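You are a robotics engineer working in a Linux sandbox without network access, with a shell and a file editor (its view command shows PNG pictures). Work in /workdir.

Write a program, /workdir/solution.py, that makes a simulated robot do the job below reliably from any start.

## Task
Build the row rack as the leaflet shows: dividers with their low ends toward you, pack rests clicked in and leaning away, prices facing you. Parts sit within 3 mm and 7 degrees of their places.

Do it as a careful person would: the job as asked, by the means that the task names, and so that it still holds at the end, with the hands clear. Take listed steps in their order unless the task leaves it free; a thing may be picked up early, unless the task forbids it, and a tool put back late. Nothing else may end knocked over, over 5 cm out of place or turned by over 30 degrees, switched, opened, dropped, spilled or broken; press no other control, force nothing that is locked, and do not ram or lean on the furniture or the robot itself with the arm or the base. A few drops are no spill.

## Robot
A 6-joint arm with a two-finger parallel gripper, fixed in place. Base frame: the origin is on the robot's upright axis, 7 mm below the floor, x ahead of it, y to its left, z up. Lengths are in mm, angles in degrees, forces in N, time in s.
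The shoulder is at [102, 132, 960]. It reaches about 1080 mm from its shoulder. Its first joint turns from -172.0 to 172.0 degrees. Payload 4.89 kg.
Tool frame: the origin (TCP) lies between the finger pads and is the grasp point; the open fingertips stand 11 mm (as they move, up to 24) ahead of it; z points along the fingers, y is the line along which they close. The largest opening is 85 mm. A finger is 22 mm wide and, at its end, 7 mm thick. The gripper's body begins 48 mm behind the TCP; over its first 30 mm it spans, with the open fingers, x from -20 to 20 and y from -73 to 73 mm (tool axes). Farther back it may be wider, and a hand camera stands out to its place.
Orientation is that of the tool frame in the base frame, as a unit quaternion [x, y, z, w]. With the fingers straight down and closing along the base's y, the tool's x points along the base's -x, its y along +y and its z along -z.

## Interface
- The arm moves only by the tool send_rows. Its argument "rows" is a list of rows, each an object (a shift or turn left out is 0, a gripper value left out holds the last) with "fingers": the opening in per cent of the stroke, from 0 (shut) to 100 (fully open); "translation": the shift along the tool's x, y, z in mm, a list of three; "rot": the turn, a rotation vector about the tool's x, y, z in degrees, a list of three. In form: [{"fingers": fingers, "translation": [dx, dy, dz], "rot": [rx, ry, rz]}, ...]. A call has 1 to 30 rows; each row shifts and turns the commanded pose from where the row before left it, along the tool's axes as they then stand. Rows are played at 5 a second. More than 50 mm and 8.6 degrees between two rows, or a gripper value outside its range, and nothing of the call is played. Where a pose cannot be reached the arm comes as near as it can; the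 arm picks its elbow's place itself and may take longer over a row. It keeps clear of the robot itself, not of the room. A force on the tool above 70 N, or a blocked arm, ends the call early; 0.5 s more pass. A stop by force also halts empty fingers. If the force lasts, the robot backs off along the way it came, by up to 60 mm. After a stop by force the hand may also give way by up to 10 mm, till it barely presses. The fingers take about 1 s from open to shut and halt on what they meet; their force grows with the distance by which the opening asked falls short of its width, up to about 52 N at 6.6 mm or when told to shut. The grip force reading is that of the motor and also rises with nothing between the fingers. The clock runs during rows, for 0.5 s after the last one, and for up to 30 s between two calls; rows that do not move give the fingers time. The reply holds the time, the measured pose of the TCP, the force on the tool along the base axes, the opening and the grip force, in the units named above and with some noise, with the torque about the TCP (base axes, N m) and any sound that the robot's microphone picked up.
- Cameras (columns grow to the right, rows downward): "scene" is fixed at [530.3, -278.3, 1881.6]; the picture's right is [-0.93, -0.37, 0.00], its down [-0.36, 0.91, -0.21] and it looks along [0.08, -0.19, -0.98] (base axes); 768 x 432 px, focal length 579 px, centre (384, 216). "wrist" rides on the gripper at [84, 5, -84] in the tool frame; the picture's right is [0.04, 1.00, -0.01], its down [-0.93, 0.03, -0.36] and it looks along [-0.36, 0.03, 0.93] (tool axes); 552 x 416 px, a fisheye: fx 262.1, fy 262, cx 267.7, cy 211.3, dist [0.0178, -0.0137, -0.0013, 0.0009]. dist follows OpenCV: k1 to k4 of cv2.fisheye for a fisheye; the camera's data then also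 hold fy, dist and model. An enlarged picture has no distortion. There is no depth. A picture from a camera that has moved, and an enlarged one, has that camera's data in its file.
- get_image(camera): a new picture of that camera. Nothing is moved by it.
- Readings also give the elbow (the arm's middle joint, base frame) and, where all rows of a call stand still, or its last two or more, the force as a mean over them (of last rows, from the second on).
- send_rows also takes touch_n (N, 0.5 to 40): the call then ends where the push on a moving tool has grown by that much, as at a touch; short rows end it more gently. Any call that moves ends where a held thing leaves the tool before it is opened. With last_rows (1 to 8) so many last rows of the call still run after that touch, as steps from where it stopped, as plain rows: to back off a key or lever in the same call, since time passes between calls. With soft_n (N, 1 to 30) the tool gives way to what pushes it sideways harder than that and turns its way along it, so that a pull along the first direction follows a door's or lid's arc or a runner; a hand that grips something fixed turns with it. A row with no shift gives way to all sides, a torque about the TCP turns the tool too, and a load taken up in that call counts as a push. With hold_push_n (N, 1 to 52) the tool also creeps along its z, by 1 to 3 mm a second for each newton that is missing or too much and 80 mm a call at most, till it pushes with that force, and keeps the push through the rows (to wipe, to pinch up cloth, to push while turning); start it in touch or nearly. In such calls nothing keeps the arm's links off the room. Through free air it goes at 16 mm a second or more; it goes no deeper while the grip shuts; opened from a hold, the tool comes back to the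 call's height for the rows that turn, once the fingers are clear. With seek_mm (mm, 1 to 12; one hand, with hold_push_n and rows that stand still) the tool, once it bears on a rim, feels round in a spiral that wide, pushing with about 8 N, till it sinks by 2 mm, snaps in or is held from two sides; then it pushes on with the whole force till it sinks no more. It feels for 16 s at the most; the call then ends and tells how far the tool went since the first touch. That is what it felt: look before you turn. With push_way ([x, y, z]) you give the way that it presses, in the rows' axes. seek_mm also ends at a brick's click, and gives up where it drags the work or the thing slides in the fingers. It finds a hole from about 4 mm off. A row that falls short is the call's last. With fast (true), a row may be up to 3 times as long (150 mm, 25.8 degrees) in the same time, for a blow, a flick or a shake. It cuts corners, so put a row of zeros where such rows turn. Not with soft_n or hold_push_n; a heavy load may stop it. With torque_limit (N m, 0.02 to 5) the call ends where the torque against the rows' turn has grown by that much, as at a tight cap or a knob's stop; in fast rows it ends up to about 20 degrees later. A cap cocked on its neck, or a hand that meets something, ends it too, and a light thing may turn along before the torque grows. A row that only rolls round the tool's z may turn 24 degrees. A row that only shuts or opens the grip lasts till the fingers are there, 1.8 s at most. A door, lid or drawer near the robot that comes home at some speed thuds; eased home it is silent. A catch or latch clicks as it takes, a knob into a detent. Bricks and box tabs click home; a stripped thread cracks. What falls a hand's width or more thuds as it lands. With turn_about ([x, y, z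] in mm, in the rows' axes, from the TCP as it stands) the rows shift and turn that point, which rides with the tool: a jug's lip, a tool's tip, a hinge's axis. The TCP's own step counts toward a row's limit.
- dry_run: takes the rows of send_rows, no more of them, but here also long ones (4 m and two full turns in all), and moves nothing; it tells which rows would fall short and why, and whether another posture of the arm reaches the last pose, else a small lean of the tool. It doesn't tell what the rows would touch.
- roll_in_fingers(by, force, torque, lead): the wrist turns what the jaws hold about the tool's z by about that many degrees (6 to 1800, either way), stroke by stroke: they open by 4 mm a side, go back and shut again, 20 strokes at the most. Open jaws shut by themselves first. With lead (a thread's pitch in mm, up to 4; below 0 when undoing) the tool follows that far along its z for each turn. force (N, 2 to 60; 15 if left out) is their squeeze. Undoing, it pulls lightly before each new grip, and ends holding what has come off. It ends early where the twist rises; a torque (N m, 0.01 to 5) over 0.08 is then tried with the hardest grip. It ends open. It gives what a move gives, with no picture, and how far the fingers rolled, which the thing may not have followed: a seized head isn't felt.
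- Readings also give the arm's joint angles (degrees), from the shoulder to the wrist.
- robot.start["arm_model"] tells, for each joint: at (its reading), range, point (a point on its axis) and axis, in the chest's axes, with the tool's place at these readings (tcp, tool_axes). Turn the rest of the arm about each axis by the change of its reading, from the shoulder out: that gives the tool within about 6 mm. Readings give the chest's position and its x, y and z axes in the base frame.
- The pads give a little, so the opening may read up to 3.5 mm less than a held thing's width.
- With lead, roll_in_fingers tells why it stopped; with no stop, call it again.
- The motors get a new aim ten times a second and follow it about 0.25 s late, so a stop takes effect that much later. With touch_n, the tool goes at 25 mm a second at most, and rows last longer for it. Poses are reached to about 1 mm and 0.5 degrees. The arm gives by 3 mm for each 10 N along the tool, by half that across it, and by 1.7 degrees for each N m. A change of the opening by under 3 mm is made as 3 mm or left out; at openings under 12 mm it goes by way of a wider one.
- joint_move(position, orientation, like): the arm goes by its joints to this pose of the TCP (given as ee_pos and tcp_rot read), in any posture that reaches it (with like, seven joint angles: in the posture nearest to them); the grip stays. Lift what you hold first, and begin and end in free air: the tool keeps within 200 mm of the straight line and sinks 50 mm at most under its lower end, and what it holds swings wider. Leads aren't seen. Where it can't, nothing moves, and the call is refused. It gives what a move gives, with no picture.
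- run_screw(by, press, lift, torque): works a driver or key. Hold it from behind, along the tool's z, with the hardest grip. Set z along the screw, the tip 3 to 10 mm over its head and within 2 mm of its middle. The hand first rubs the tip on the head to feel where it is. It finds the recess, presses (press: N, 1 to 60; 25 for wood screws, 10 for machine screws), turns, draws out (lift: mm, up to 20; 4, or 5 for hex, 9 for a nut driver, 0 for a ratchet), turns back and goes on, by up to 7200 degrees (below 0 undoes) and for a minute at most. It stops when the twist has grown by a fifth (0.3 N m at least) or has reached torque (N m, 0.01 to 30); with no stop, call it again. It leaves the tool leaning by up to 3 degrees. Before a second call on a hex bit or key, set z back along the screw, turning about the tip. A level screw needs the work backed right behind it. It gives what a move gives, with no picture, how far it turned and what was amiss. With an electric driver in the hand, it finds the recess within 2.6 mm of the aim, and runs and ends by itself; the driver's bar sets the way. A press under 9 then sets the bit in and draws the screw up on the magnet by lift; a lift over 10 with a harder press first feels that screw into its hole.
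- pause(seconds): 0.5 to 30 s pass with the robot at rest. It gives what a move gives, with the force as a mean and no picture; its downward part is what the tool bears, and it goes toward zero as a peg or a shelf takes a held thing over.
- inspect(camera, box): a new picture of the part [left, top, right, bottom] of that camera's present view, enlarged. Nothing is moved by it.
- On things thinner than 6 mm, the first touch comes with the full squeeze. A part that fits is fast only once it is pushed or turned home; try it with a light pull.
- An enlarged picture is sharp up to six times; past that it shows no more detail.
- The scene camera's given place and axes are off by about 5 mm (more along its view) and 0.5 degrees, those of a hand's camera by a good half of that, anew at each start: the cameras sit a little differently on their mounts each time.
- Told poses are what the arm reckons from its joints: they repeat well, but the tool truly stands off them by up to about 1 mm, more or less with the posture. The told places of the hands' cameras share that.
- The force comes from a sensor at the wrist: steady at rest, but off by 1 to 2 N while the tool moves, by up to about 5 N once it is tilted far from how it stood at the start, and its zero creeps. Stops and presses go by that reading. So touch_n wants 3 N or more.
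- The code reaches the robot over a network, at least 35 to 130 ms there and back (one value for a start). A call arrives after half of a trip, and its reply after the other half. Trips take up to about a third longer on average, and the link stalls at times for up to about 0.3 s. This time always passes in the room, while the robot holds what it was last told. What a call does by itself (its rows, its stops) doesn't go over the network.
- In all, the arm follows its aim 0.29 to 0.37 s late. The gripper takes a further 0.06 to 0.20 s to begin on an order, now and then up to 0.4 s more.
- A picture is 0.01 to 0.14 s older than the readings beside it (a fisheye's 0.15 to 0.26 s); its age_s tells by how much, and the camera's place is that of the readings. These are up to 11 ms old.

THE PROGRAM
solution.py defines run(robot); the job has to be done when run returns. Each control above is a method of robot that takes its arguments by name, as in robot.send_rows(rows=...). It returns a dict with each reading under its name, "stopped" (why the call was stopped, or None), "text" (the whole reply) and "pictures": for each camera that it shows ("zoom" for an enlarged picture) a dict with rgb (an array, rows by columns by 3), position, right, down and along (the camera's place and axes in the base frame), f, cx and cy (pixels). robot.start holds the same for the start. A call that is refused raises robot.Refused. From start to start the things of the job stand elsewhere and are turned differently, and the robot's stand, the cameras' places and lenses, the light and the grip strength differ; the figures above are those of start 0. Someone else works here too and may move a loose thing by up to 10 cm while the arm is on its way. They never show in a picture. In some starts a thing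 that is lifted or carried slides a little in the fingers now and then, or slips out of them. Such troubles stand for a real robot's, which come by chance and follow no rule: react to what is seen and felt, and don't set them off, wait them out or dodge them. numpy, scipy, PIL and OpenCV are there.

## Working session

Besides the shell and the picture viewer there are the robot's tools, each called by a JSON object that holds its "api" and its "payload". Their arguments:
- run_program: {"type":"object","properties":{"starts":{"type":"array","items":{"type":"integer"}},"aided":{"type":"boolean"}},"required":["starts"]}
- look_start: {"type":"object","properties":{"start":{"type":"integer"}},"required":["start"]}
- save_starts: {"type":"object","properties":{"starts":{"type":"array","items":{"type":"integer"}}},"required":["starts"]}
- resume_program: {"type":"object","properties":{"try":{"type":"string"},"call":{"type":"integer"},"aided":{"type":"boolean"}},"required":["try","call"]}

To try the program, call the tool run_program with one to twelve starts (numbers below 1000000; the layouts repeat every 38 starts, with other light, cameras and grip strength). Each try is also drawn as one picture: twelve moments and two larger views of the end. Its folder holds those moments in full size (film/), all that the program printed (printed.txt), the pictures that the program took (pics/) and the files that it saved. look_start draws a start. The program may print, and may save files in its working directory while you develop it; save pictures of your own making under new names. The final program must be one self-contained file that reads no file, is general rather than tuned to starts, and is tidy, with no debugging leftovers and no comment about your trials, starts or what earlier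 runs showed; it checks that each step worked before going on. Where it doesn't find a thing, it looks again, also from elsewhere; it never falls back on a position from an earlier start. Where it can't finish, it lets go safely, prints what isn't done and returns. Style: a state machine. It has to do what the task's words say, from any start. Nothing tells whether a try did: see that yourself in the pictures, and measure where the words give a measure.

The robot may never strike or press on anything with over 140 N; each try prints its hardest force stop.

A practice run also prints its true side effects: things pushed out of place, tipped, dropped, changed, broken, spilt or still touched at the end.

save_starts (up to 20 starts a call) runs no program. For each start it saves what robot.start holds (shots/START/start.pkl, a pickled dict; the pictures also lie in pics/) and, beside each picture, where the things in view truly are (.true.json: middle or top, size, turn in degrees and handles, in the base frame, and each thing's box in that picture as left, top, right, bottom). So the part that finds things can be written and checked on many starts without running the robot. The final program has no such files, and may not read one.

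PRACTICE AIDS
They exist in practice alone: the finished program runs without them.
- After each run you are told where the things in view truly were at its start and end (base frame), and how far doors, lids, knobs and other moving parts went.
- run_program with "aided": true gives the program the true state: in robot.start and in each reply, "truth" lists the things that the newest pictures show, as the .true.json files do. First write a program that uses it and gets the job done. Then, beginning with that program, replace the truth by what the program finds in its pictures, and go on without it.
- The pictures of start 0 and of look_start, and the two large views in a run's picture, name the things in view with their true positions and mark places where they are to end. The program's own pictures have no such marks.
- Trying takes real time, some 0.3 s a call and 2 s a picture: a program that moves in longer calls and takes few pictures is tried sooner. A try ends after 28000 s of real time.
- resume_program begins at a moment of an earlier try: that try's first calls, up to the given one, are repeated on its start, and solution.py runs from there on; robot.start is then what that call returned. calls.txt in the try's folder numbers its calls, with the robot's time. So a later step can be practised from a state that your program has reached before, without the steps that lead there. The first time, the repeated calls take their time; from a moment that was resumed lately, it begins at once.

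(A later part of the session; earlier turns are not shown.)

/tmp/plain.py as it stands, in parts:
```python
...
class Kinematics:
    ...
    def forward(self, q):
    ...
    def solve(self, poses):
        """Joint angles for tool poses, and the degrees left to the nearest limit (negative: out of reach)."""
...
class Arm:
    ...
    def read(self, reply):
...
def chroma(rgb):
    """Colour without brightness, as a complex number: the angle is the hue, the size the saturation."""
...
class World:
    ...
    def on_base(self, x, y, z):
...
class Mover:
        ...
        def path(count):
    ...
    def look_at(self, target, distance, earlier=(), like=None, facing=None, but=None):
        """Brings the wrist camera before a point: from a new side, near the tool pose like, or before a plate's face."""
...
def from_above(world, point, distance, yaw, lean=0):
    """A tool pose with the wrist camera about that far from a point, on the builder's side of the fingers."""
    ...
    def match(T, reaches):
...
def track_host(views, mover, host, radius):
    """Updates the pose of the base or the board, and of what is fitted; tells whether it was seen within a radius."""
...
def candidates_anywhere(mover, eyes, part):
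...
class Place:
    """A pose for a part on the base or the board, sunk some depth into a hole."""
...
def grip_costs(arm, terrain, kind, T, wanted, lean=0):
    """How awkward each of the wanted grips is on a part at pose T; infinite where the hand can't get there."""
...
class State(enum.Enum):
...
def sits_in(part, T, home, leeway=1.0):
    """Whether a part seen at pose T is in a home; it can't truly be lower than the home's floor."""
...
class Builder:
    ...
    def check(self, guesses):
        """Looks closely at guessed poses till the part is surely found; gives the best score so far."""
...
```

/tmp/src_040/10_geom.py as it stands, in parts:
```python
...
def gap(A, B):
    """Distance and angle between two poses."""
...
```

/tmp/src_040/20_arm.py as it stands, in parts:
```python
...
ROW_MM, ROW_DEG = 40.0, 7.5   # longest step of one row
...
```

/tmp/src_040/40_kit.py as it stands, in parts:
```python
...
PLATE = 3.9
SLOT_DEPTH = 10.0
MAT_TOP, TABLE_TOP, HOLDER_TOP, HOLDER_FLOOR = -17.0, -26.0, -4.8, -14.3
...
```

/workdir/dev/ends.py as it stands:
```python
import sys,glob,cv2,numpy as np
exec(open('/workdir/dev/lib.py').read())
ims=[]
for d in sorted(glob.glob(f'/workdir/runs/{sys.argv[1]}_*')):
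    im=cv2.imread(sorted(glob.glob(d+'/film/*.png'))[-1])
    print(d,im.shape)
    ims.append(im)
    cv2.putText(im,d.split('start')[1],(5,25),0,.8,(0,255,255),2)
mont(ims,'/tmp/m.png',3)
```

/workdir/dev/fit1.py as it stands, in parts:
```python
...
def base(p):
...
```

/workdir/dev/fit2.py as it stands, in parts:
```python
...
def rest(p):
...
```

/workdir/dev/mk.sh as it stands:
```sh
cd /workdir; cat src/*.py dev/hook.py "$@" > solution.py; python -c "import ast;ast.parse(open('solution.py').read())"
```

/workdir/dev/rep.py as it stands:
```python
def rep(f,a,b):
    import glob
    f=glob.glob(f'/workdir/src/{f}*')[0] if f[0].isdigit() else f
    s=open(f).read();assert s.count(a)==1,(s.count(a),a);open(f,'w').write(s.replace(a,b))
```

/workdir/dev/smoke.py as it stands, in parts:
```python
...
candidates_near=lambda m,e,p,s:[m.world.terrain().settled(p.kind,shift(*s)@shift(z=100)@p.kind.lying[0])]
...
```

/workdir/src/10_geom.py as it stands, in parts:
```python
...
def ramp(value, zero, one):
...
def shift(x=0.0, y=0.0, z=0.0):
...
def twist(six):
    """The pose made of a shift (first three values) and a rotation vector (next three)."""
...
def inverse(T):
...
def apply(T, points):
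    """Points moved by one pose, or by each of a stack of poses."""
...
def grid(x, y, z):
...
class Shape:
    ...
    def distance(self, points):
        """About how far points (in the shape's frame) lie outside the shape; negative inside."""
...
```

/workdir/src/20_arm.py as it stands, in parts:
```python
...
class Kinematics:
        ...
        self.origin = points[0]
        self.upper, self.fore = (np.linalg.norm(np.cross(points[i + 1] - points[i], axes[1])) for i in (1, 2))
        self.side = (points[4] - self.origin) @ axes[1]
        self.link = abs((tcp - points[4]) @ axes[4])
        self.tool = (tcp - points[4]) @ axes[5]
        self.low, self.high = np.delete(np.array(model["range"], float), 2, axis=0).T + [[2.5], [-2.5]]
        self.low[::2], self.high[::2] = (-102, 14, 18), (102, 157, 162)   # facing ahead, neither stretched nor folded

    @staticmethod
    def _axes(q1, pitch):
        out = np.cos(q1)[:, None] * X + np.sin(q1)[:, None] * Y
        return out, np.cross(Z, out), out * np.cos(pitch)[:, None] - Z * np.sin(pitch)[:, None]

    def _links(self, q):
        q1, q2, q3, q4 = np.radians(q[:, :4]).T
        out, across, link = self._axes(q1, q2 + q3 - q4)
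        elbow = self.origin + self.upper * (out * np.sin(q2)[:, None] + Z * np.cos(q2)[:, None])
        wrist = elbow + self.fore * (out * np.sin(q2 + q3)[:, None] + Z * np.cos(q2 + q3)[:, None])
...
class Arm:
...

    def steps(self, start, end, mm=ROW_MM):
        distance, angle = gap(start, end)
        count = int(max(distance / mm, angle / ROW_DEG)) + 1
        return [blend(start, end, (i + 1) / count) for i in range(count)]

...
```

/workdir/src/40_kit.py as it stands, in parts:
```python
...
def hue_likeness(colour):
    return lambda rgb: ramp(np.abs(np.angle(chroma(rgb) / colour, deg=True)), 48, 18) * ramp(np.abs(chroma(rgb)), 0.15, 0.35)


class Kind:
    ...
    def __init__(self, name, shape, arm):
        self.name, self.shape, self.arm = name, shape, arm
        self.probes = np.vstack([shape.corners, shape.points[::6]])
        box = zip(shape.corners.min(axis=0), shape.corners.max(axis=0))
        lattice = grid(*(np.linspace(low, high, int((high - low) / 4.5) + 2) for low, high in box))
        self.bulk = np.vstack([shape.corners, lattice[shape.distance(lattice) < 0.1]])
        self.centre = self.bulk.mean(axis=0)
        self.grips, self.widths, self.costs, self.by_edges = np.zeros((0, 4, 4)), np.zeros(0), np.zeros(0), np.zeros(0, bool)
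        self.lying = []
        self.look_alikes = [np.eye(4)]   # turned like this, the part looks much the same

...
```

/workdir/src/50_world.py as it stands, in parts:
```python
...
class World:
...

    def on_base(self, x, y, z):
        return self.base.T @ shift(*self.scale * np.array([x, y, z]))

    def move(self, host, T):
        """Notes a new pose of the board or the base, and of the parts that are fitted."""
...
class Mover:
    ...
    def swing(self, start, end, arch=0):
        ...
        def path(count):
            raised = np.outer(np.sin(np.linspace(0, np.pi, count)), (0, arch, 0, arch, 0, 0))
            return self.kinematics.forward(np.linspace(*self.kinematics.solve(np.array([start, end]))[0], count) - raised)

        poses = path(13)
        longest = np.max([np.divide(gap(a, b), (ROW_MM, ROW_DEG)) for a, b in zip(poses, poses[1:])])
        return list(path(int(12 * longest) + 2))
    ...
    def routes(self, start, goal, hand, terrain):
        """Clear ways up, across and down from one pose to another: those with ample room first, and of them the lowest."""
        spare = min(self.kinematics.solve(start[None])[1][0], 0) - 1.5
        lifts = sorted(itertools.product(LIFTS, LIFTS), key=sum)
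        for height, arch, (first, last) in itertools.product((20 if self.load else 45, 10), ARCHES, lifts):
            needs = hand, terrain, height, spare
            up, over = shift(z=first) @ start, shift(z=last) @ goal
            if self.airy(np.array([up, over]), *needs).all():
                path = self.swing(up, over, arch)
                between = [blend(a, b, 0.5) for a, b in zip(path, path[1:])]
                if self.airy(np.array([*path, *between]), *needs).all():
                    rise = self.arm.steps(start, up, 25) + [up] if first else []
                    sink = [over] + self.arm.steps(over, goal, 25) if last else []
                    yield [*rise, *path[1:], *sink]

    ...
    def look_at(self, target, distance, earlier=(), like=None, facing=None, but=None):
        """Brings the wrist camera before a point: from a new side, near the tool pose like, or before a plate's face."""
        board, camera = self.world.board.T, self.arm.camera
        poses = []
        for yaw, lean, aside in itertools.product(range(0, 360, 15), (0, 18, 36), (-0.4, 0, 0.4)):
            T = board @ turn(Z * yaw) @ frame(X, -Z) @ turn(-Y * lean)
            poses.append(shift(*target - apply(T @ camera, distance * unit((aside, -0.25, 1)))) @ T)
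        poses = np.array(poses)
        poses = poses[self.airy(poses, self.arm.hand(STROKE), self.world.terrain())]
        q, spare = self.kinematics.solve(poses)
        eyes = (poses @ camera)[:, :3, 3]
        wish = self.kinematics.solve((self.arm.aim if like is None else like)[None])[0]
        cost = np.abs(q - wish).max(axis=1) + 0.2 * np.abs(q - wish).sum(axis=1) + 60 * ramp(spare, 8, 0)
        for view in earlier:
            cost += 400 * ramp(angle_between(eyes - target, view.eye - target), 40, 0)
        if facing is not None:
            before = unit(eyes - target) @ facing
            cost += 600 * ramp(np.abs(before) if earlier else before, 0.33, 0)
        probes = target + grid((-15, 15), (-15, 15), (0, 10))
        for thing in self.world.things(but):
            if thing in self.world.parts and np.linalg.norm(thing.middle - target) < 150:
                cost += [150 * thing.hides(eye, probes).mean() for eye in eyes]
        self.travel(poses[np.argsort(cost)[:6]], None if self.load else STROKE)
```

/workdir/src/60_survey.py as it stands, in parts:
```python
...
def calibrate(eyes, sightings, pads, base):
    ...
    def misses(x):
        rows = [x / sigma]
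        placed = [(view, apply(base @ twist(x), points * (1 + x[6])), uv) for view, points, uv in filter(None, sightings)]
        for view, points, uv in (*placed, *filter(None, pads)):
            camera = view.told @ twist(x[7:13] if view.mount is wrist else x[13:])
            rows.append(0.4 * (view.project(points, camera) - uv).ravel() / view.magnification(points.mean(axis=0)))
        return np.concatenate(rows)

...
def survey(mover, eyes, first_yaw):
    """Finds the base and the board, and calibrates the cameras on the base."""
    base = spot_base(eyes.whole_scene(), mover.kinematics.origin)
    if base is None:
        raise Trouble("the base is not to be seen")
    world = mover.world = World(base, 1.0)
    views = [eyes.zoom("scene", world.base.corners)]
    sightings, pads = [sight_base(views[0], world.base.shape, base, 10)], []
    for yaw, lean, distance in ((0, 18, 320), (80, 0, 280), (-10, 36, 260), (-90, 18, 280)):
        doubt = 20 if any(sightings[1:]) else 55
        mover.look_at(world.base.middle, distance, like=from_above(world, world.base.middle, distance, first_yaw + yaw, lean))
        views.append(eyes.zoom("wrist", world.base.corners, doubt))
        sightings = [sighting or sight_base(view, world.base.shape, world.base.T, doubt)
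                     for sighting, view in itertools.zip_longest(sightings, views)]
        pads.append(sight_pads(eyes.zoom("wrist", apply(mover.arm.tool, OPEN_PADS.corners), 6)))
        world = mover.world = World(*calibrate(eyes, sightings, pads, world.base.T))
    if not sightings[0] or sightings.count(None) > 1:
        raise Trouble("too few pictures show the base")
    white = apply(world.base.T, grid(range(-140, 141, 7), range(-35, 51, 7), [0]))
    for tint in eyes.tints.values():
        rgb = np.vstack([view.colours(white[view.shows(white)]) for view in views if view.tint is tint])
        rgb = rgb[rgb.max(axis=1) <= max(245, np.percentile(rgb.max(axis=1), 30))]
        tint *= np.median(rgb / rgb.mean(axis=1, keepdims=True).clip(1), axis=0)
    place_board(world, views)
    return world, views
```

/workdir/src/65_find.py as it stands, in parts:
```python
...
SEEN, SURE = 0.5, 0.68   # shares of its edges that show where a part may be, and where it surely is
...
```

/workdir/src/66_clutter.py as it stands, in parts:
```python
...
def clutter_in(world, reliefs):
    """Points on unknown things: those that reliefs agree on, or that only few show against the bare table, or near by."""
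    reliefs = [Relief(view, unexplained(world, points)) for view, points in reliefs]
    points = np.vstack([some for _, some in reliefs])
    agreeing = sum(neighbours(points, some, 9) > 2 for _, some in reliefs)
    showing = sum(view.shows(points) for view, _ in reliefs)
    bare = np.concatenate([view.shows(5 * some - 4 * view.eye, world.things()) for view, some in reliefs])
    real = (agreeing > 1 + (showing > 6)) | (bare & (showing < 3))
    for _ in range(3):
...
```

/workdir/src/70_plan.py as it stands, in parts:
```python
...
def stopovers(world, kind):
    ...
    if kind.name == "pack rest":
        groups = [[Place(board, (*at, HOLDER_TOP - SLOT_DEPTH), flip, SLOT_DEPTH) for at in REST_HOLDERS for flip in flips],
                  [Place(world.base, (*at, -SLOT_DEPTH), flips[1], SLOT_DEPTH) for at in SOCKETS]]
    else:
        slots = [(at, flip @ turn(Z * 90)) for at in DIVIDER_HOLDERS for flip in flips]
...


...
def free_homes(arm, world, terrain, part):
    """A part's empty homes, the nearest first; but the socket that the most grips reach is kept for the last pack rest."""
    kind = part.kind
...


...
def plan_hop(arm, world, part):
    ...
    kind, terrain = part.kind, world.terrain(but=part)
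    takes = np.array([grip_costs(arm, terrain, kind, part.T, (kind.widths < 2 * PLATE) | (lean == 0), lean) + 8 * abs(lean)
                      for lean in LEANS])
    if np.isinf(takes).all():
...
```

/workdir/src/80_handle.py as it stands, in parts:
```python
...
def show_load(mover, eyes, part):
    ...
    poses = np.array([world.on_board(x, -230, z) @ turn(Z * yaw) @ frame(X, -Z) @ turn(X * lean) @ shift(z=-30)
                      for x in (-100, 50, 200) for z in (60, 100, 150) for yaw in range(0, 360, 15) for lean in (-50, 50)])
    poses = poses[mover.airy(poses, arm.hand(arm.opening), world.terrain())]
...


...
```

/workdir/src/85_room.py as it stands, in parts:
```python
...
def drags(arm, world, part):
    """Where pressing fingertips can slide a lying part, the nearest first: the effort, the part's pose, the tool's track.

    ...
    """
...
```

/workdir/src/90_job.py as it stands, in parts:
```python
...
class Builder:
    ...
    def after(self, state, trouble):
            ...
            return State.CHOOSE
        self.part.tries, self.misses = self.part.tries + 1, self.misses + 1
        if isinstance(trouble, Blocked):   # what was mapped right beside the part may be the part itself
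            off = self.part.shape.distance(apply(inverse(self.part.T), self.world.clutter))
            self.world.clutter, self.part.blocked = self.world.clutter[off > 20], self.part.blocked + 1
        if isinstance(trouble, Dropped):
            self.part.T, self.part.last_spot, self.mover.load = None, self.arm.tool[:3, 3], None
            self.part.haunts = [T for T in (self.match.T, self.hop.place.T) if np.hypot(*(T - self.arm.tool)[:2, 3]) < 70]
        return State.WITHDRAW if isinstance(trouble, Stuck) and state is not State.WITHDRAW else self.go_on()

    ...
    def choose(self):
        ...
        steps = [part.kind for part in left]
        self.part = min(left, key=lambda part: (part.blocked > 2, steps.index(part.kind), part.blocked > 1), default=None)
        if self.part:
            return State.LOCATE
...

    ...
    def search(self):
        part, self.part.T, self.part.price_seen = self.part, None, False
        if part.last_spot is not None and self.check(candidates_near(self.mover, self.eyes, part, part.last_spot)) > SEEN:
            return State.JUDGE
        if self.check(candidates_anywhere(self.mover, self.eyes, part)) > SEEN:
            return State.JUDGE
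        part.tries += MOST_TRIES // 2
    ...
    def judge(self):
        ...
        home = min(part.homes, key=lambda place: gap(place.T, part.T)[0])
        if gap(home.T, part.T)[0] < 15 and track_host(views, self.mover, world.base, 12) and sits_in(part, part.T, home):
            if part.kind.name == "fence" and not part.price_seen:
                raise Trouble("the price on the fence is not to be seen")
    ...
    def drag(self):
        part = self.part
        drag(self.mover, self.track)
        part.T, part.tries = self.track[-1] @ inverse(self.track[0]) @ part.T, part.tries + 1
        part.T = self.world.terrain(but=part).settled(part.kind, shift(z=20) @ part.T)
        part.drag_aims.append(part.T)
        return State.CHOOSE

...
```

```bash
cd /workdir && python - <<'E'
exec(open('dev/rep.py').read())
rep('40','''    return lambda rgb: ramp(np.abs(np.angle(chroma(rgb) / colour, deg=True)), 48, 18) * ramp(np.abs(chroma(rgb)), 0.15, 0.35)
''','''    def likeness(rgb):
        seen = chroma(rgb)
        return ramp(np.abs(np.angle(seen / colour, deg=True)), 48, 18) * ramp(np.abs(seen), 0.15, 0.35)

    return likeness
''')
rep('40','''        self.grips, self.widths, self.costs, self.by_edges = np.zeros((0, 4, 4)), np.zeros(0), np.zeros(0), np.zeros(0, bool)
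''','''        self.grips = np.zeros((0, 4, 4))   # tool poses in the part's frame
        self.widths, self.costs, self.by_edges = np.zeros(0), np.zeros(0), np.zeros(0, bool)
''')
rep('50','''    def on_base(self, x, y, z):
        return self.base.T @ shift(*self.scale * np.array([x, y, z]))

''','')
rep('50','''            return self.kinematics.forward(np.linspace(*self.kinematics.solve(np.array([start, end]))[0], count) - raised)

        poses = path(13)
''','''            return self.kinematics.forward(np.linspace(first, last, count) - raised)

        first, last = self.kinematics.solve(np.array([start, end]))[0]
        poses = path(13)
''')
rep('50','Clear ways up, across and down from one pose to another: those with ample room first, and of them the lowest.','Clear ways up, across and down to a goal: those with ample room first, and of them the lowest.')
rep('50',"Brings the wrist camera before a point: from a new side, near the tool pose like, or before a plate's face.","Aims the wrist camera at a point: from a new side, near the tool pose like, or before a plate's face.")
rep('60','''        placed = [(view, apply(base @ twist(x), points * (1 + x[6])), uv) for view, points, uv in filter(None, sightings)]
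''','''        placed = [(view, apply(base @ twist(x), points * (1 + x[6])), uv)
                  for view, points, uv in filter(None, sightings)]
''')
rep('60','''        doubt = 20 if any(sightings[1:]) else 55
        mover.look_at(world.base.middle, distance, like=from_above(world, world.base.middle, distance, first_yaw + yaw, lean))
''','''        middle, doubt = world.base.middle, 20 if any(sightings[1:]) else 55
        mover.look_at(middle, distance, like=from_above(world, middle, distance, first_yaw + yaw, lean))
''')
rep('66','Points on unknown things: those that reliefs agree on, or that only few show against the bare table, or near by.','Points on unknown things: those that reliefs agree on or few show against the bare table, and any near them.')
rep('70','''        groups = [[Place(board, (*at, HOLDER_TOP - SLOT_DEPTH), flip, SLOT_DEPTH) for at in REST_HOLDERS for flip in flips],
''','''        groups = [[Place(board, (*at, HOLDER_TOP - SLOT_DEPTH), flip, SLOT_DEPTH)
                   for at in REST_HOLDERS for flip in flips],
''')
rep('70',"A part's empty homes, the nearest first; but the socket that the most grips reach is kept for the last pack rest.","A part's empty homes, the nearest first; but the socket that most grips reach is kept for the last pack rest.")
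rep('70','''    takes = np.array([grip_costs(arm, terrain, kind, part.T, (kind.widths < 2 * PLATE) | (lean == 0), lean) + 8 * abs(lean)
''','''    by_faces = kind.widths < 2 * PLATE
    takes = np.array([grip_costs(arm, terrain, kind, part.T, by_faces | (lean == 0), lean) + 8 * abs(lean)
''')
rep('80','''                      for x in (-100, 50, 200) for z in (60, 100, 150) for yaw in range(0, 360, 15) for lean in (-50, 50)])''',
'''                      for x, z, yaw in grid((-100, 50, 200), (60, 100, 150), range(0, 360, 15)) for lean in (-50, 50)])''')
rep('85',"Where pressing fingertips can slide a lying part, the nearest first: the effort, the part's pose, the tool's track.","Where fingertips can slide a lying part, the nearest first: the effort, the part's pose, the tool's track.")
rep('90','''            self.part.T, self.part.last_spot, self.mover.load = None, self.arm.tool[:3, 3], None
            self.part.haunts = [T for T in (self.match.T, self.hop.place.T) if np.hypot(*(T - self.arm.tool)[:2, 3]) < 70]
''','''            part.T, part.last_spot, self.mover.load = None, self.arm.tool[:3, 3], None
            part.haunts = [T for T in (self.match.T, self.hop.place.T) if np.hypot(*(T - self.arm.tool)[:2, 3]) < 70]
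''')
rep('90','''        self.part.tries, self.misses = self.part.tries + 1, self.misses + 1
        if isinstance(trouble, Blocked):   # what was mapped right beside the part may be the part itself
            off = self.part.shape.distance(apply(inverse(self.part.T), self.world.clutter))
            self.world.clutter, self.part.blocked = self.world.clutter[off > 20], self.part.blocked + 1
''','''        part = self.part
        part.tries, self.misses = part.tries + 1, self.misses + 1
        if isinstance(trouble, Blocked):   # what was mapped right beside the part may be the part itself
            off = part.shape.distance(apply(inverse(part.T), self.world.clutter))
            self.world.clutter, part.blocked = self.world.clutter[off > 20], part.blocked + 1
''')
rep('90','''        self.part = min(left, key=lambda part: (part.blocked > 2, steps.index(part.kind), part.blocked > 1), default=None)
''','''        left.sort(key=lambda part: (part.blocked > 2, steps.index(part.kind), part.blocked > 1))
        self.part = left[0] if left else None
''')
rep('90','''        part, self.part.T, self.part.price_seen = self.part, None, False
        if part.last_spot is not None and self.check(candidates_near(self.mover, self.eyes, part, part.last_spot)) > SEEN:
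            return State.JUDGE
        if self.check(candidates_anywhere(self.mover, self.eyes, part)) > SEEN:
''','''        mover, eyes, part = self.mover, self.eyes, self.part
        part.T, part.price_seen = None, False
        if part.last_spot is not None and self.check(candidates_near(mover, eyes, part, part.last_spot)) > SEEN:
            return State.JUDGE
        if self.check(candidates_anywhere(mover, eyes, part)) > SEEN:
''')
rep('90','''        if gap(home.T, part.T)[0] < 15 and track_host(views, self.mover, world.base, 12) and sits_in(part, part.T, home):
''','''        near_home = gap(home.T, part.T)[0] < 15
        if near_home and track_host(views, self.mover, world.base, 12) and sits_in(part, part.T, home):
''')
rep('20','''    def steps(self, start, end, mm=ROW_MM):''','''    @staticmethod
    def steps(start, end, mm=ROW_MM):''')
E
awk 'length>120{print FILENAME":"FNR": "length": "$0}' src/*.py; grep -n on_base dev/*.py | head -3; sh dev/mk.sh && python dev/smoke.py 030_start38027:187 | uniq -c | tail -5; python dev/ends.py 040
```

```text
      1 The rack is built.
/workdir/runs/040_start114020 (400, 640, 3)
/workdir/runs/040_start114022 (400, 640, 3)
/workdir/runs/040_start114025 (400, 640, 3)
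/workdir/runs/040_start114026 (400, 640, 3)
/workdir/runs/040_start114027 (400, 640, 3)
/workdir/runs/040_start114028 (400, 640, 3)
/workdir/runs/040_start114029 (400, 640, 3)
/workdir/runs/040_start114031 (400, 640, 3)
/workdir/runs/040_start114032 (400, 640, 3)
/workdir/runs/040_start114033 (400, 640, 3)
/workdir/runs/040_start114035 (400, 640, 3)
/workdir/runs/040_start114037 (400, 640, 3)
```

View /tmp/m.png

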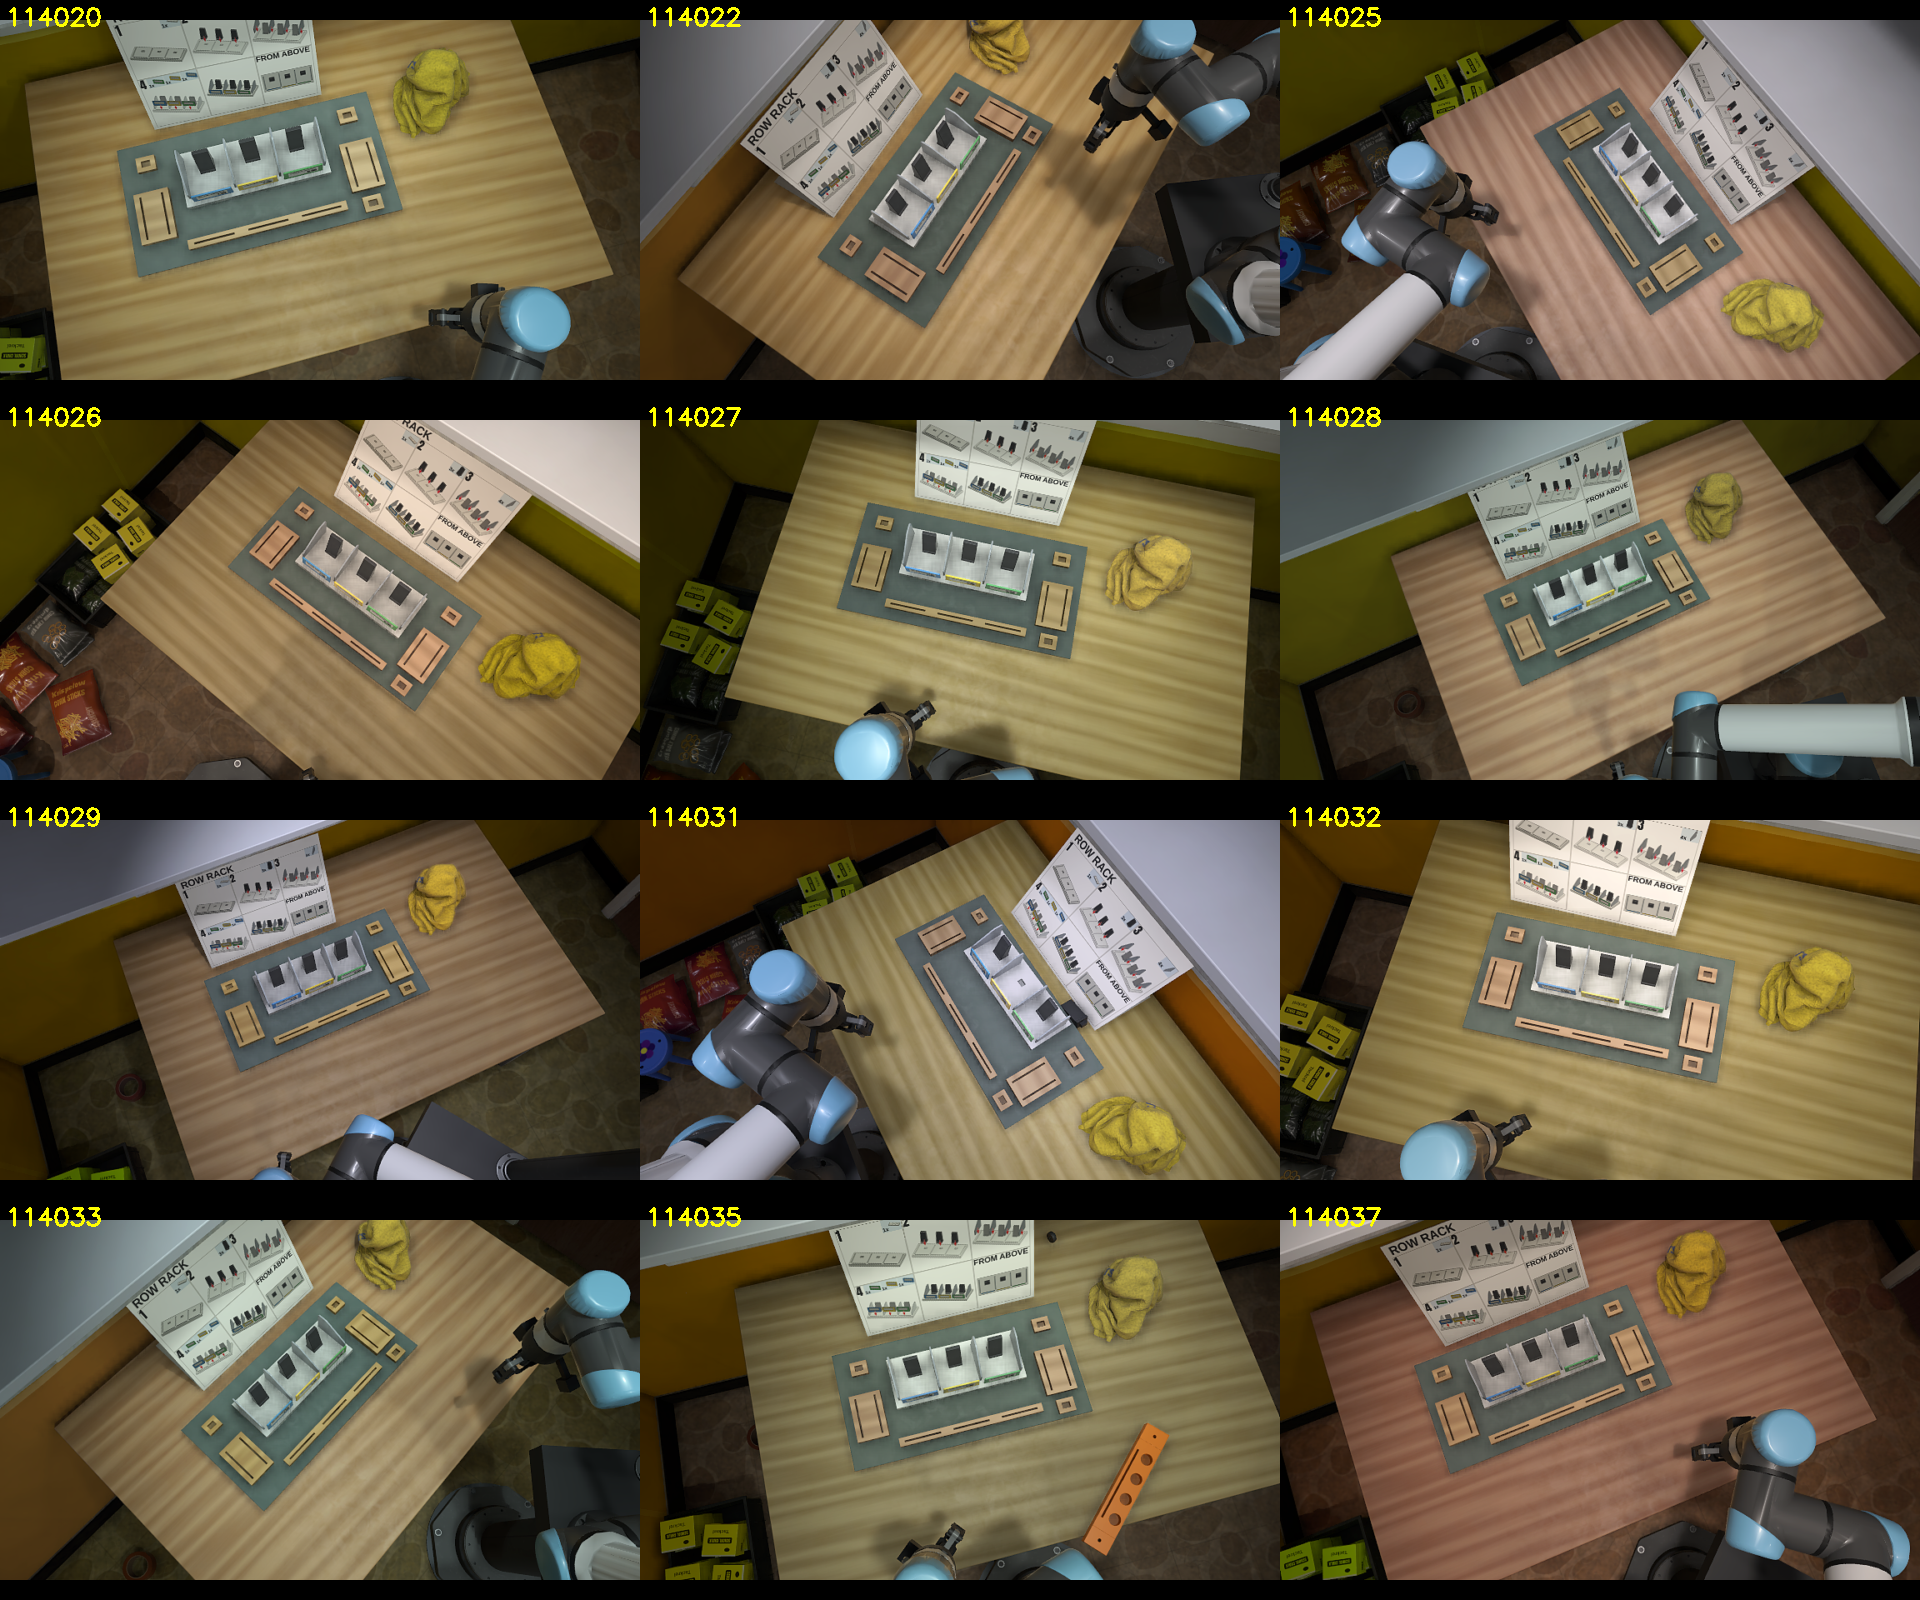

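{"api": "run_program", "payload": {"starts": [152001,152002,152004,152005,152009,152011,152018,152019,152021,152030,152031,152034]}}

```text
start 152001: the program ran to its end; ended at 2443 s after 1526 calls; force stops 0; side effects: none; picture: runs/042_start152001/film.png
truly, at the start (base frame, mm): row divider middle [682.0, 379.0, 792.0], turned -7.0 degrees; row divider middle [676.0, 331.0, 792.0], turned 173.0 degrees; row divider middle [624.0, -95.0, 792.0], turned 173.0 degrees; row divider middle [618.0, -143.0, 792.0], turned 173.0 degrees; price fence middle [553.0, 7.0, 778.0], turned 83.0 degrees; price fence middle [557.0, 252.0, 775.0], turned 98.0 degrees; price fence middle [568.0, 128.0, 778.0], turned 83.0 degrees; pack rest middle [894.0, 386.0, 751.0], turned 176.0 degrees; pack rest middle [800.0, -166.0, 758.0], turned 120.0 degrees; pack rest middle [476.0, -143.0, 756.0], turned 44.0 degrees; row rack parts board middle [679.0, 114.0, 757.0], turned -97.0 degrees; row rack base middle [713.0, 110.0, 762.0], turned -97.0 degrees; row rack leaflet middle [942.0, 82.0, 877.0], turned -97.0 degrees
truly, at the end (base frame, mm): row divider middle [735.0, 265.0, 796.0], turned -7.0 degrees; row divider middle [724.0, 161.0, 796.0], turned -7.0 degrees; row divider middle [699.0, -44.0, 796.0], turned -7.0 degrees; row divider middle [711.0, 59.0, 796.0], turned -7.0 degrees; price fence middle [673.0, 219.0, 782.0], turned -97.0 degrees; price fence middle [532.0, 249.0, 753.0], turned 97.0 degrees; price fence middle [648.0, 14.0, 782.0], turned -97.0 degrees; pack rest middle [720.0, 5.0, 801.0], turned -97.0 degrees; pack rest middle [733.0, 108.0, 801.0], turned -97.0 degrees; pack rest middle [745.0, 211.0, 801.0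], turned -97.0 degrees
PUT: the part slipped out of the fingers
PUT: the part slipped out of the fingers
TAKE: the fence is no longer where it was
TAKE: the fence is no longer where it was
TAKE: the fence is no longer where it was
TAKE: the fence is no longer where it was
PLAN: there is no way to take the fence home
TAKE: the fingers did not close on the part
TAKE: the fingers did not close on the part
TAKE: the fingers did not close on the part
TAKE: the fingers did not close on the part
TAKE: the fingers did not close on the part
TAKE: the fingers did not close on the part
TAKE: the fence is no longer where it was
Not fitted: fence

start 152002: the program ran to its end; ended at 1048 s after 679 calls; force stops 0; side effects: none; picture: runs/042_start152002/film.png
truly, at the start (base frame, mm): row divider middle [922.0, -135.0, 786.0], turned 133.0 degrees; row divider middle [888.0, -166.0, 786.0], turned 133.0 degrees; row divider middle [591.0, -444.0, 786.0], turned 133.0 degrees; row divider middle [557.0, -475.0, 786.0], turned 133.0 degrees; price fence middle [617.0, -330.0, 770.0], turned -137.0 degrees; price fence middle [677.0, -236.0, 770.0], turned -140.0 degrees; price fence middle [760.0, -159.0, 770.0], turned 45.0 degrees; pack rest middle [968.0, -278.0, 762.0], turned 126.0 degrees; pack rest middle [843.0, -431.0, 754.0], turned -137.0 degrees; pack rest middle [338.0, -527.0, 747.0], turned 132.0 degrees
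truly, at the end (base frame, mm): row divider middle [890.0, -252.0, 790.0], turned -47.0 degrees; row divider middle [818.0, -318.0, 790.0], turned -47.0 degrees; row divider middle [747.0, -386.0, 790.0], turned -47.0 degrees; row divider middle [674.0, -454.0, 790.0], turned -47.0 degrees; price fence middle [818.0, -246.0, 777.0], turned -137.0 degrees; price fence middle [747.0, -313.0, 777.0], turned -137.0 degrees; price fence middle [675.0, -380.0, 777.0], turned -137.0 degrees; pack rest middle [721.0, -430.0, 794.0], turned -137.0 degrees; pack rest middle [864.0, -296.0, 794.0], turned -137.0 degrees; pack rest middle [793.0, -363.0, 794.0], turned -137.0 degrees; glue shelf middle [367.0, -216.0, 751.0], turned -152.0 degrees
The rack is built.

start 152004: the program ran to its end; ended at 998 s after 664 calls; force stops 0; side effects: none; picture: runs/042_start152004/film.png
truly, at the start (base frame, mm): row divider middle [722.0, 314.0, 796.0], turned 166.0 degrees; row divider middle [711.0, 268.0, 796.0], turned 166.0 degrees; row divider middle [609.0, -139.0, 796.0], turned 166.0 degrees; row divider middle [598.0, -185.0, 796.0], turned 166.0 degrees; price fence middle [581.0, 84.0, 782.0], turned 76.0 degrees; price fence middle [552.0, -32.0, 782.0], turned 76.0 degrees; price fence middle [610.0, 199.0, 782.0], turned 76.0 degrees; pack rest middle [815.0, 351.0, 761.0], turned -156.0 degrees; pack rest middle [675.0, -210.0, 764.0], turned 158.0 degrees; pack rest middle [514.0, -234.0, 756.0], turned -95.0 degrees
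truly, at the end (base frame, mm): row divider middle [759.0, 195.0, 800.0], turned -14.0 degrees; row divider middle [735.0, 99.0, 800.0], turned -14.0 degrees; row divider middle [687.0, -99.0, 800.0], turned -14.0 degrees; row divider middle [711.0, -3.0, 800.0], turned -14.0 degrees; price fence middle [693.0, 159.0, 786.0], turned -104.0 degrees; price fence middle [670.0, 61.0, 786.0], turned -104.0 degrees; price fence middle [645.0, -37.0, 786.0], turned -104.0 degrees; pack rest middle [738.0, 44.0, 804.0], turned -104.0 degrees; pack rest middle [762.0, 142.0, 804.0], turned -104.0 degrees; pack rest middle [713.0, -54.0, 804.0], turned -104.0 degrees
The rack is built.

start 152005: the program ran to its end; ended at 952 s after 660 calls; force stops 0; side effects: none; picture: runs/042_start152005/film.png
truly, at the start (base frame, mm): row divider middle [681.0, -285.0, 780.0], turned 130.0 degrees; row divider middle [645.0, -316.0, 780.0], turned -50.0 degrees; row divider middle [334.0, -581.0, 780.0], turned 130.0 degrees; row divider middle [299.0, -611.0, 780.0], turned 130.0 degrees; price fence middle [367.0, -466.0, 763.0], turned -139.0 degrees; price fence middle [421.0, -377.0, 763.0], turned -134.0 degrees; price fence middle [527.0, -313.0, 766.0], turned 40.0 degrees; pack rest middle [788.0, -304.0, 744.0], turned 115.0 degrees; pack rest middle [450.0, -683.0, 749.0], turned 142.0 degrees; pack rest middle [185.0, -589.0, 740.0], turned -113.0 degrees
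truly, at the end (base frame, mm): row divider middle [644.0, -401.0, 783.0], turned -49.0 degrees; row divider middle [569.0, -465.0, 783.0], turned -49.0 degrees; row divider middle [419.0, -593.0, 783.0], turned -50.0 degrees; row divider middle [496.0, -528.0, 783.0], turned -50.0 degrees; price fence middle [572.0, -392.0, 770.0], turned -139.0 degrees; price fence middle [497.0, -456.0, 770.0], turned -139.0 degrees; price fence middle [422.0, -521.0, 770.0], turned -140.0 degrees; pack rest middle [616.0, -444.0, 788.0], turned -140.0 degrees; pack rest middle [541.0, -508.0, 788.0], turned -140.0 degrees; pack rest middle [466.0, -572.0, 788.0], turned -139.0 degrees; row rack parts board middle [508.0, -469.0, 746.0], turned -140.0 degrees
The rack is built.

start 152009: the program ran to its end; ended at 1486 s after 903 calls; force stops 0; side effects: none; picture: runs/042_start152009/film.png
truly, at the start (base frame, mm): row divider middle [920.0, -329.0, 792.0], turned 122.0 degrees; row divider middle [879.0, -354.0, 792.0], turned 122.0 degrees; row divider middle [509.0, -581.0, 792.0], turned 122.0 degrees; row divider middle [467.0, -607.0, 792.0], turned 122.0 degrees; price fence middle [650.0, -397.0, 777.0], turned 32.0 degrees; price fence middle [545.0, -461.0, 777.0], turned 32.0 degrees; price fence middle [755.0, -332.0, 777.0], turned 32.0 degrees; pack rest middle [959.0, -499.0, 759.0], turned 92.0 degrees; pack rest middle [510.0, -758.0, 757.0], turned -81.0 degrees; pack rest middle [203.0, -734.0, 750.0], turned -50.0 degrees
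truly, at the end (base frame, mm): row divider middle [771.0, -497.0, 796.0], turned -59.0 degrees; row divider middle [681.0, -552.0, 796.0], turned -59.0 degrees; row divider middle [859.0, -444.0, 796.0], turned -59.0 degrees; row divider middle [595.0, -605.0, 796.0], turned -59.0 degrees; price fence middle [786.0, -422.0, 781.0], turned -149.0 degrees; price fence middle [697.0, -476.0, 781.0], turned -149.0 degrees; price fence middle [608.0, -530.0, 781.0], turned -149.0 degrees; pack rest middle [825.0, -484.0, 800.0], turned -149.0 degrees; pack rest middle [646.0, -592.0, 800.0], turned -150.0 degrees; pack rest middle [735.0, -538.0, 800.0], turned -149.0 degrees; stand pillar middle [519.0, -223.0, 752.0], turned -136.0 degrees
PUT: the part slipped out of the fingers
PUT: the part slipped out of the fingers
PUT: the divider did not go in
PUT: the part slipped out of the fingers
The rack is built.

start 152011: the program ran to its end; ended at 989 s after 667 calls; force stops 0; side effects: none; picture: runs/042_start152011/film.png
truly, at the start (base frame, mm): row divider middle [800.0, -312.0, 783.0], turned -44.0 degrees; row divider middle [767.0, -346.0, 783.0], turned -44.0 degrees; row divider middle [474.0, -648.0, 783.0], turned -44.0 degrees; row divider middle [440.0, -682.0, 783.0], turned -44.0 degrees; price fence middle [562.0, -440.0, 769.0], turned -134.0 degrees; price fence middle [478.0, -525.0, 769.0], turned -134.0 degrees; price fence middle [645.0, -355.0, 769.0], turned -134.0 degrees; pack rest middle [967.0, -380.0, 742.0], turned 56.0 degrees; pack rest middle [540.0, -816.0, 750.0], turned -44.0 degrees; pack rest middle [322.0, -674.0, 742.0], turned 2.0 degrees
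truly, at the end (base frame, mm): row divider middle [772.0, -429.0, 790.0], turned -44.0 degrees; row divider middle [701.0, -501.0, 795.0], turned -44.0 degrees; row divider middle [559.0, -645.0, 806.0], turned -44.0 degrees; row divider middle [630.0, -573.0, 800.0], turned -44.0 degrees; price fence middle [696.0, -428.0, 775.0], turned -135.0 degrees; price fence middle [625.0, -501.0, 780.0], turned -135.0 degrees; price fence middle [554.0, -572.0, 785.0], turned -135.0 degrees; pack rest middle [675.0, -549.0, 803.0], turned -135.0 degrees; pack rest middle [604.0, -621.0, 809.0], turned -135.0 degrees; pack rest middle [746.0, -477.0, 798.0], turned -134.0 degrees
The rack is built.

start 152018: the program ran to its end; ended at 1040 s after 696 calls; force stops 0; side effects: none; picture: runs/042_start152018/film.png
truly, at the start (base frame, mm): row divider middle [777.0, -296.0, 784.0], turned -52.0 degrees; row divider middle [740.0, -326.0, 784.0], turned -52.0 degrees; row divider middle [413.0, -581.0, 784.0], turned -52.0 degrees; row divider middle [375.0, -609.0, 784.0], turned -52.0 degrees; price fence middle [527.0, -390.0, 770.0], turned -142.0 degrees; price fence middle [435.0, -462.0, 770.0], turned -142.0 degrees; price fence middle [620.0, -317.0, 770.0], turned -142.0 degrees; pack rest middle [892.0, -437.0, 749.0], turned -146.0 degrees; pack rest middle [441.0, -785.0, 744.0], turned -111.0 degrees; pack rest middle [279.0, -521.0, 749.0], turned 47.0 degrees; yellow t-shirt middle [318.0, -838.0, 774.0], its own corners (two of the hem, then the upper outer ends) [[275.0, -765.0, 739.0], [344.0, -827.0, 739.0], [247.0, -912.0, 738.0], [342.0, -747.0, 738.0]], the middle of its top edge [316.0, -950.0, 744.0], 17% lying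 open; thumb nut middle [404.0, -520.0, 760.0], turned -179.0 degrees
truly, at the end (base frame, mm): row divider middle [751.0, -406.0, 787.0], turned -52.0 degrees; row divider middle [671.0, -469.0, 787.0], turned -52.0 degrees; row divider middle [516.0, -592.0, 787.0], turned -52.0 degrees; row divider middle [594.0, -530.0, 787.0], turned -52.0 degrees; price fence middle [677.0, -395.0, 774.0], turned -142.0 degrees; price fence middle [598.0, -457.0, 774.0], turned -142.0 degrees; price fence middle [519.0, -519.0, 774.0], turned -142.0 degrees; pack rest middle [563.0, -573.0, 792.0], turned -142.0 degrees; pack rest middle [641.0, -512.0, 792.0], turned -142.0 degrees; pack rest middle [720.0, -450.0, 792.0], turned -143.0 degrees; thumb nut middle [594.0, -402.0, 753.0], turned -149.0 degrees
PUT: the part slipped out of the fingers
The rack is built.

start 152019: the program ran to its end; ended at 1442 s after 888 calls; force stops 0; side effects: none; picture: runs/042_start152019/film.png
truly, at the start (base frame, mm): row divider middle [653.0, 301.0, 789.0], turned 180.0 degrees; row divider middle [653.0, 254.0, 789.0], turned 180.0 degrees; row divider middle [652.0, -159.0, 789.0], turned 180.0 degrees; row divider middle [652.0, -206.0, 789.0], turned 180.0 degrees; price fence middle [573.0, 48.0, 775.0], turned 90.0 degrees; price fence middle [555.0, -69.0, 772.0], turned 90.0 degrees; price fence middle [555.0, 167.0, 772.0], turned 92.0 degrees; pack rest middle [813.0, 290.0, 757.0], turned -167.0 degrees; pack rest middle [850.0, -243.0, 749.0], turned 9.0 degrees; pack rest middle [464.0, -227.0, 749.0], turned -76.0 degrees; row rack parts board middle [681.0, 47.0, 754.0], turned -90.0 degrees; row rack base middle [714.0,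 47.0, 759.0], turned -90.0 degrees
truly, at the end (base frame, mm): row divider middle [718.0, 197.0, 792.0], turned 0.0 degrees; row divider middle [718.0, 96.0, 792.0], turned 0.0 degrees; row divider middle [717.0, -102.0, 792.0], turned 0.0 degrees; row divider middle [717.0, -2.0, 792.0], turned 0.0 degrees; price fence middle [663.0, 147.0, 779.0], turned -90.0 degrees; price fence middle [663.0, 47.0, 779.0], turned -90.0 degrees; price fence middle [662.0, -52.0, 779.0], turned -90.0 degrees; pack rest middle [732.0, -52.0, 797.0], turned -90.0 degrees; pack rest middle [733.0, 147.0, 797.0], turned -90.0 degrees; pack rest middle [732.0, 47.0, 797.0], turned -90.0 degrees; row rack parts board middle [681.0, 47.0, 754.0], turned -90.0 degrees; row rack base middle [714.0, 47.0, 759.0], turned -90.0 degrees
PUT: the part slipped out of the fingers
PUT: the part slipped out of the fingers
The rack is built.

start 152021: the program ran to its end; ended at 925 s after 622 calls; force stops 0; side effects: none; picture: runs/042_start152021/film.png
truly, at the start (base frame, mm): row divider middle [830.0, -166.0, 792.0], turned 146.0 degrees; row divider middle [804.0, -205.0, 792.0], turned 146.0 degrees; row divider middle [570.0, -546.0, 792.0], turned 146.0 degrees; row divider middle [544.0, -585.0, 792.0], turned 146.0 degrees; price fence middle [621.0, -330.0, 778.0], turned 56.0 degrees; price fence middle [555.0, -427.0, 778.0], turned 55.0 degrees; price fence middle [679.0, -222.0, 775.0], turned 54.0 degrees; pack rest middle [913.0, -153.0, 757.0], turned -164.0 degrees; pack rest middle [691.0, -678.0, 761.0], turned -152.0 degrees; pack rest middle [406.0, -532.0, 752.0], turned -14.0 degrees; glue shelf middle [483.0, -37.0, 755.0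], turned -144.0 degrees; row rack parts board middle [710.0, -391.0, 758.0], turned -124.0 degrees
truly, at the end (base frame, mm): row divider middle [825.0, -289.0, 796.0], turned -34.0 degrees; row divider middle [769.0, -371.0, 796.0], turned -34.0 degrees; row divider middle [657.0, -536.0, 796.0], turned -34.0 degrees; row divider middle [712.0, -453.0, 796.0], turned -34.0 degrees; price fence middle [752.0, -298.0, 782.0], turned -124.0 degrees; price fence middle [696.0, -381.0, 782.0], turned -124.0 degrees; price fence middle [640.0, -463.0, 782.0], turned -124.0 degrees; pack rest middle [753.0, -420.0, 800.0], turned -124.0 degrees; pack rest middle [697.0, -503.0, 800.0], turned -124.0 degrees; pack rest middle [810.0, -338.0, 800.0], turned -124.0 degrees; glue shelf middle [483.0, -37.0, 755.0], turned -144.0 degrees
The rack is built.

start 152030: the program ran to its end; ended at 1012 s after 684 calls; force stops 0; side effects: none; picture: runs/042_start152030/film.png
truly, at the start (base frame, mm): row divider middle [659.0, 468.0, 785.0], turned -2.0 degrees; row divider middle [657.0, 419.0, 785.0], turned -2.0 degrees; row divider middle [639.0, -15.0, 785.0], turned -2.0 degrees; row divider middle [637.0, -64.0, 785.0], turned -2.0 degrees; price fence middle [565.0, 206.0, 771.0], turned -92.0 degrees; price fence middle [560.0, 83.0, 771.0], turned -92.0 degrees; price fence middle [569.0, 329.0, 771.0], turned -92.0 degrees; pack rest middle [791.0, 381.0, 752.0], turned -122.0 degrees; pack rest middle [731.0, -16.0, 752.0], turned 171.0 degrees; pack rest middle [533.0, -107.0, 749.0], turned 77.0 degrees; row rack parts board middle [678.0, 201.0, 749.0], turned -92.0 degrees; row rack base middle [712.0, 200.0, 754.0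], turned -92.0 degrees; stand pillar middle [581.0, 36.0, 754.0], turned -176.0 degrees
truly, at the end (base frame, mm): row divider middle [722.0, 357.0, 789.0], turned -2.0 degrees; row divider middle [718.0, 251.0, 789.0], turned -2.0 degrees; row divider middle [710.0, 45.0, 789.0], turned -2.0 degrees; row divider middle [714.0, 148.0, 789.0], turned -2.0 degrees; price fence middle [663.0, 306.0, 775.0], turned -92.0 degrees; price fence middle [659.0, 201.0, 775.0], turned -92.0 degrees; price fence middle [656.0, 97.0, 775.0], turned -92.0 degrees; pack rest middle [732.0, 199.0, 794.0], turned -92.0 degrees; pack rest middle [728.0, 95.0, 794.0], turned -92.0 degrees; pack rest middle [736.0, 304.0, 794.0], turned -92.0 degrees; row rack parts board middle [678.0, 201.0, 749.0], turned -92.0 degrees; stand pillar middle [581.0, 36.0, 754.0], turned -176.0 degrees; row rack base middle [712.0, 200.0, 754.0], turned -92.0 degrees
The rack is built.

start 152031: the program ran to its end; ended at 998 s after 655 calls; force stops 0; side effects: none; picture: runs/042_start152031/film.png
truly, at the start (base frame, mm): row divider middle [581.0, 489.0, 780.0], turned -176.0 degrees; row divider middle [584.0, 442.0, 780.0], turned -176.0 degrees; row divider middle [613.0, 24.0, 780.0], turned -176.0 degrees; row divider middle [617.0, -23.0, 780.0], turned -176.0 degrees; price fence middle [498.0, 228.0, 764.0], turned 97.0 degrees; price fence middle [526.0, 109.0, 766.0], turned 94.0 degrees; price fence middle [510.0, 346.0, 766.0], turned 94.0 degrees; pack rest middle [684.0, 434.0, 755.0], turned -120.0 degrees; pack rest middle [754.0, -37.0, 749.0], turned 98.0 degrees; pack rest middle [471.0, -42.0, 740.0], turned -169.0 degrees; row rack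 parts board middle [627.0, 235.0, 746.0], turned -86.0 degrees; row rack base middle [660.0, 237.0, 750.0], turned -86.0 degrees
truly, at the end (base frame, mm): row divider middle [652.0, 388.0, 784.0], turned 4.0 degrees; row divider middle [659.0, 290.0, 784.0], turned 4.0 degrees; row divider middle [674.0, 86.0, 784.0], turned 4.0 degrees; row divider middle [667.0, 187.0, 784.0], turned 4.0 degrees; price fence middle [601.0, 334.0, 770.0], turned -86.0 degrees; price fence middle [608.0, 234.0, 770.0], turned -86.0 degrees; price fence middle [616.0, 133.0, 770.0], turned -86.0 degrees; pack rest middle [678.0, 239.0, 788.0], turned -86.0 degrees; pack rest middle [671.0, 339.0, 788.0], turned -86.0 degrees; pack rest middle [686.0, 138.0, 788.0], turned -86.0 degrees; row rack parts board middle [627.0, 235.0, 746.0], turned -86.0 degrees
The rack is built.

start 152034: the program ran to its end; ended at 1168 s after 782 calls; force stops 0; side effects: none; picture: runs/042_start152034/film.png
truly, at the start (base frame, mm): row divider middle [713.0, -128.0, 793.0], turned 144.0 degrees; row divider middle [685.0, -167.0, 793.0], turned -36.0 degrees; row divider middle [436.0, -514.0, 793.0], turned -35.0 degrees; row divider middle [407.0, -554.0, 793.0], turned 144.0 degrees; price fence middle [493.0, -293.0, 779.0], turned 54.0 degrees; price fence middle [564.0, -194.0, 779.0], turned -126.0 degrees; price fence middle [422.0, -391.0, 779.0], turned -126.0 degrees; pack rest middle [813.0, -278.0, 759.0], turned -120.0 degrees; pack rest middle [476.0, -637.0, 761.0], turned 45.0 degrees; pack rest middle [273.0, -421.0, 752.0], turned -65.0 degrees
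truly, at the end (base frame, mm): row divider middle [704.0, -256.0, 797.0], turned -36.0 degrees; row divider middle [646.0, -337.0, 797.0], turned -36.0 degrees; row divider middle [525.0, -504.0, 797.0], turned -36.0 degrees; row divider middle [584.0, -422.0, 797.0], turned -36.0 degrees; price fence middle [629.0, -263.0, 783.0], turned -126.0 degrees; price fence middle [569.0, -347.0, 783.0], turned -126.0 degrees; price fence middle [509.0, -431.0, 783.0], turned -126.0 degrees; pack rest middle [687.0, -305.0, 801.0], turned -126.0 degrees; pack rest middle [567.0, -473.0, 801.0], turned -126.0 degrees; pack rest middle [627.0, -389.0, 801.0], turned -126.0 degrees; row rack parts board middle [584.0, -358.0, 757.0], turned -126.0 degrees
PUT: the pack rest did not go in
PUT: the pack rest did not go in
PUT: the pack rest did not go in
PUT: the pack rest did not go in
PUT: the pack rest did not go in
The rack is built.
```

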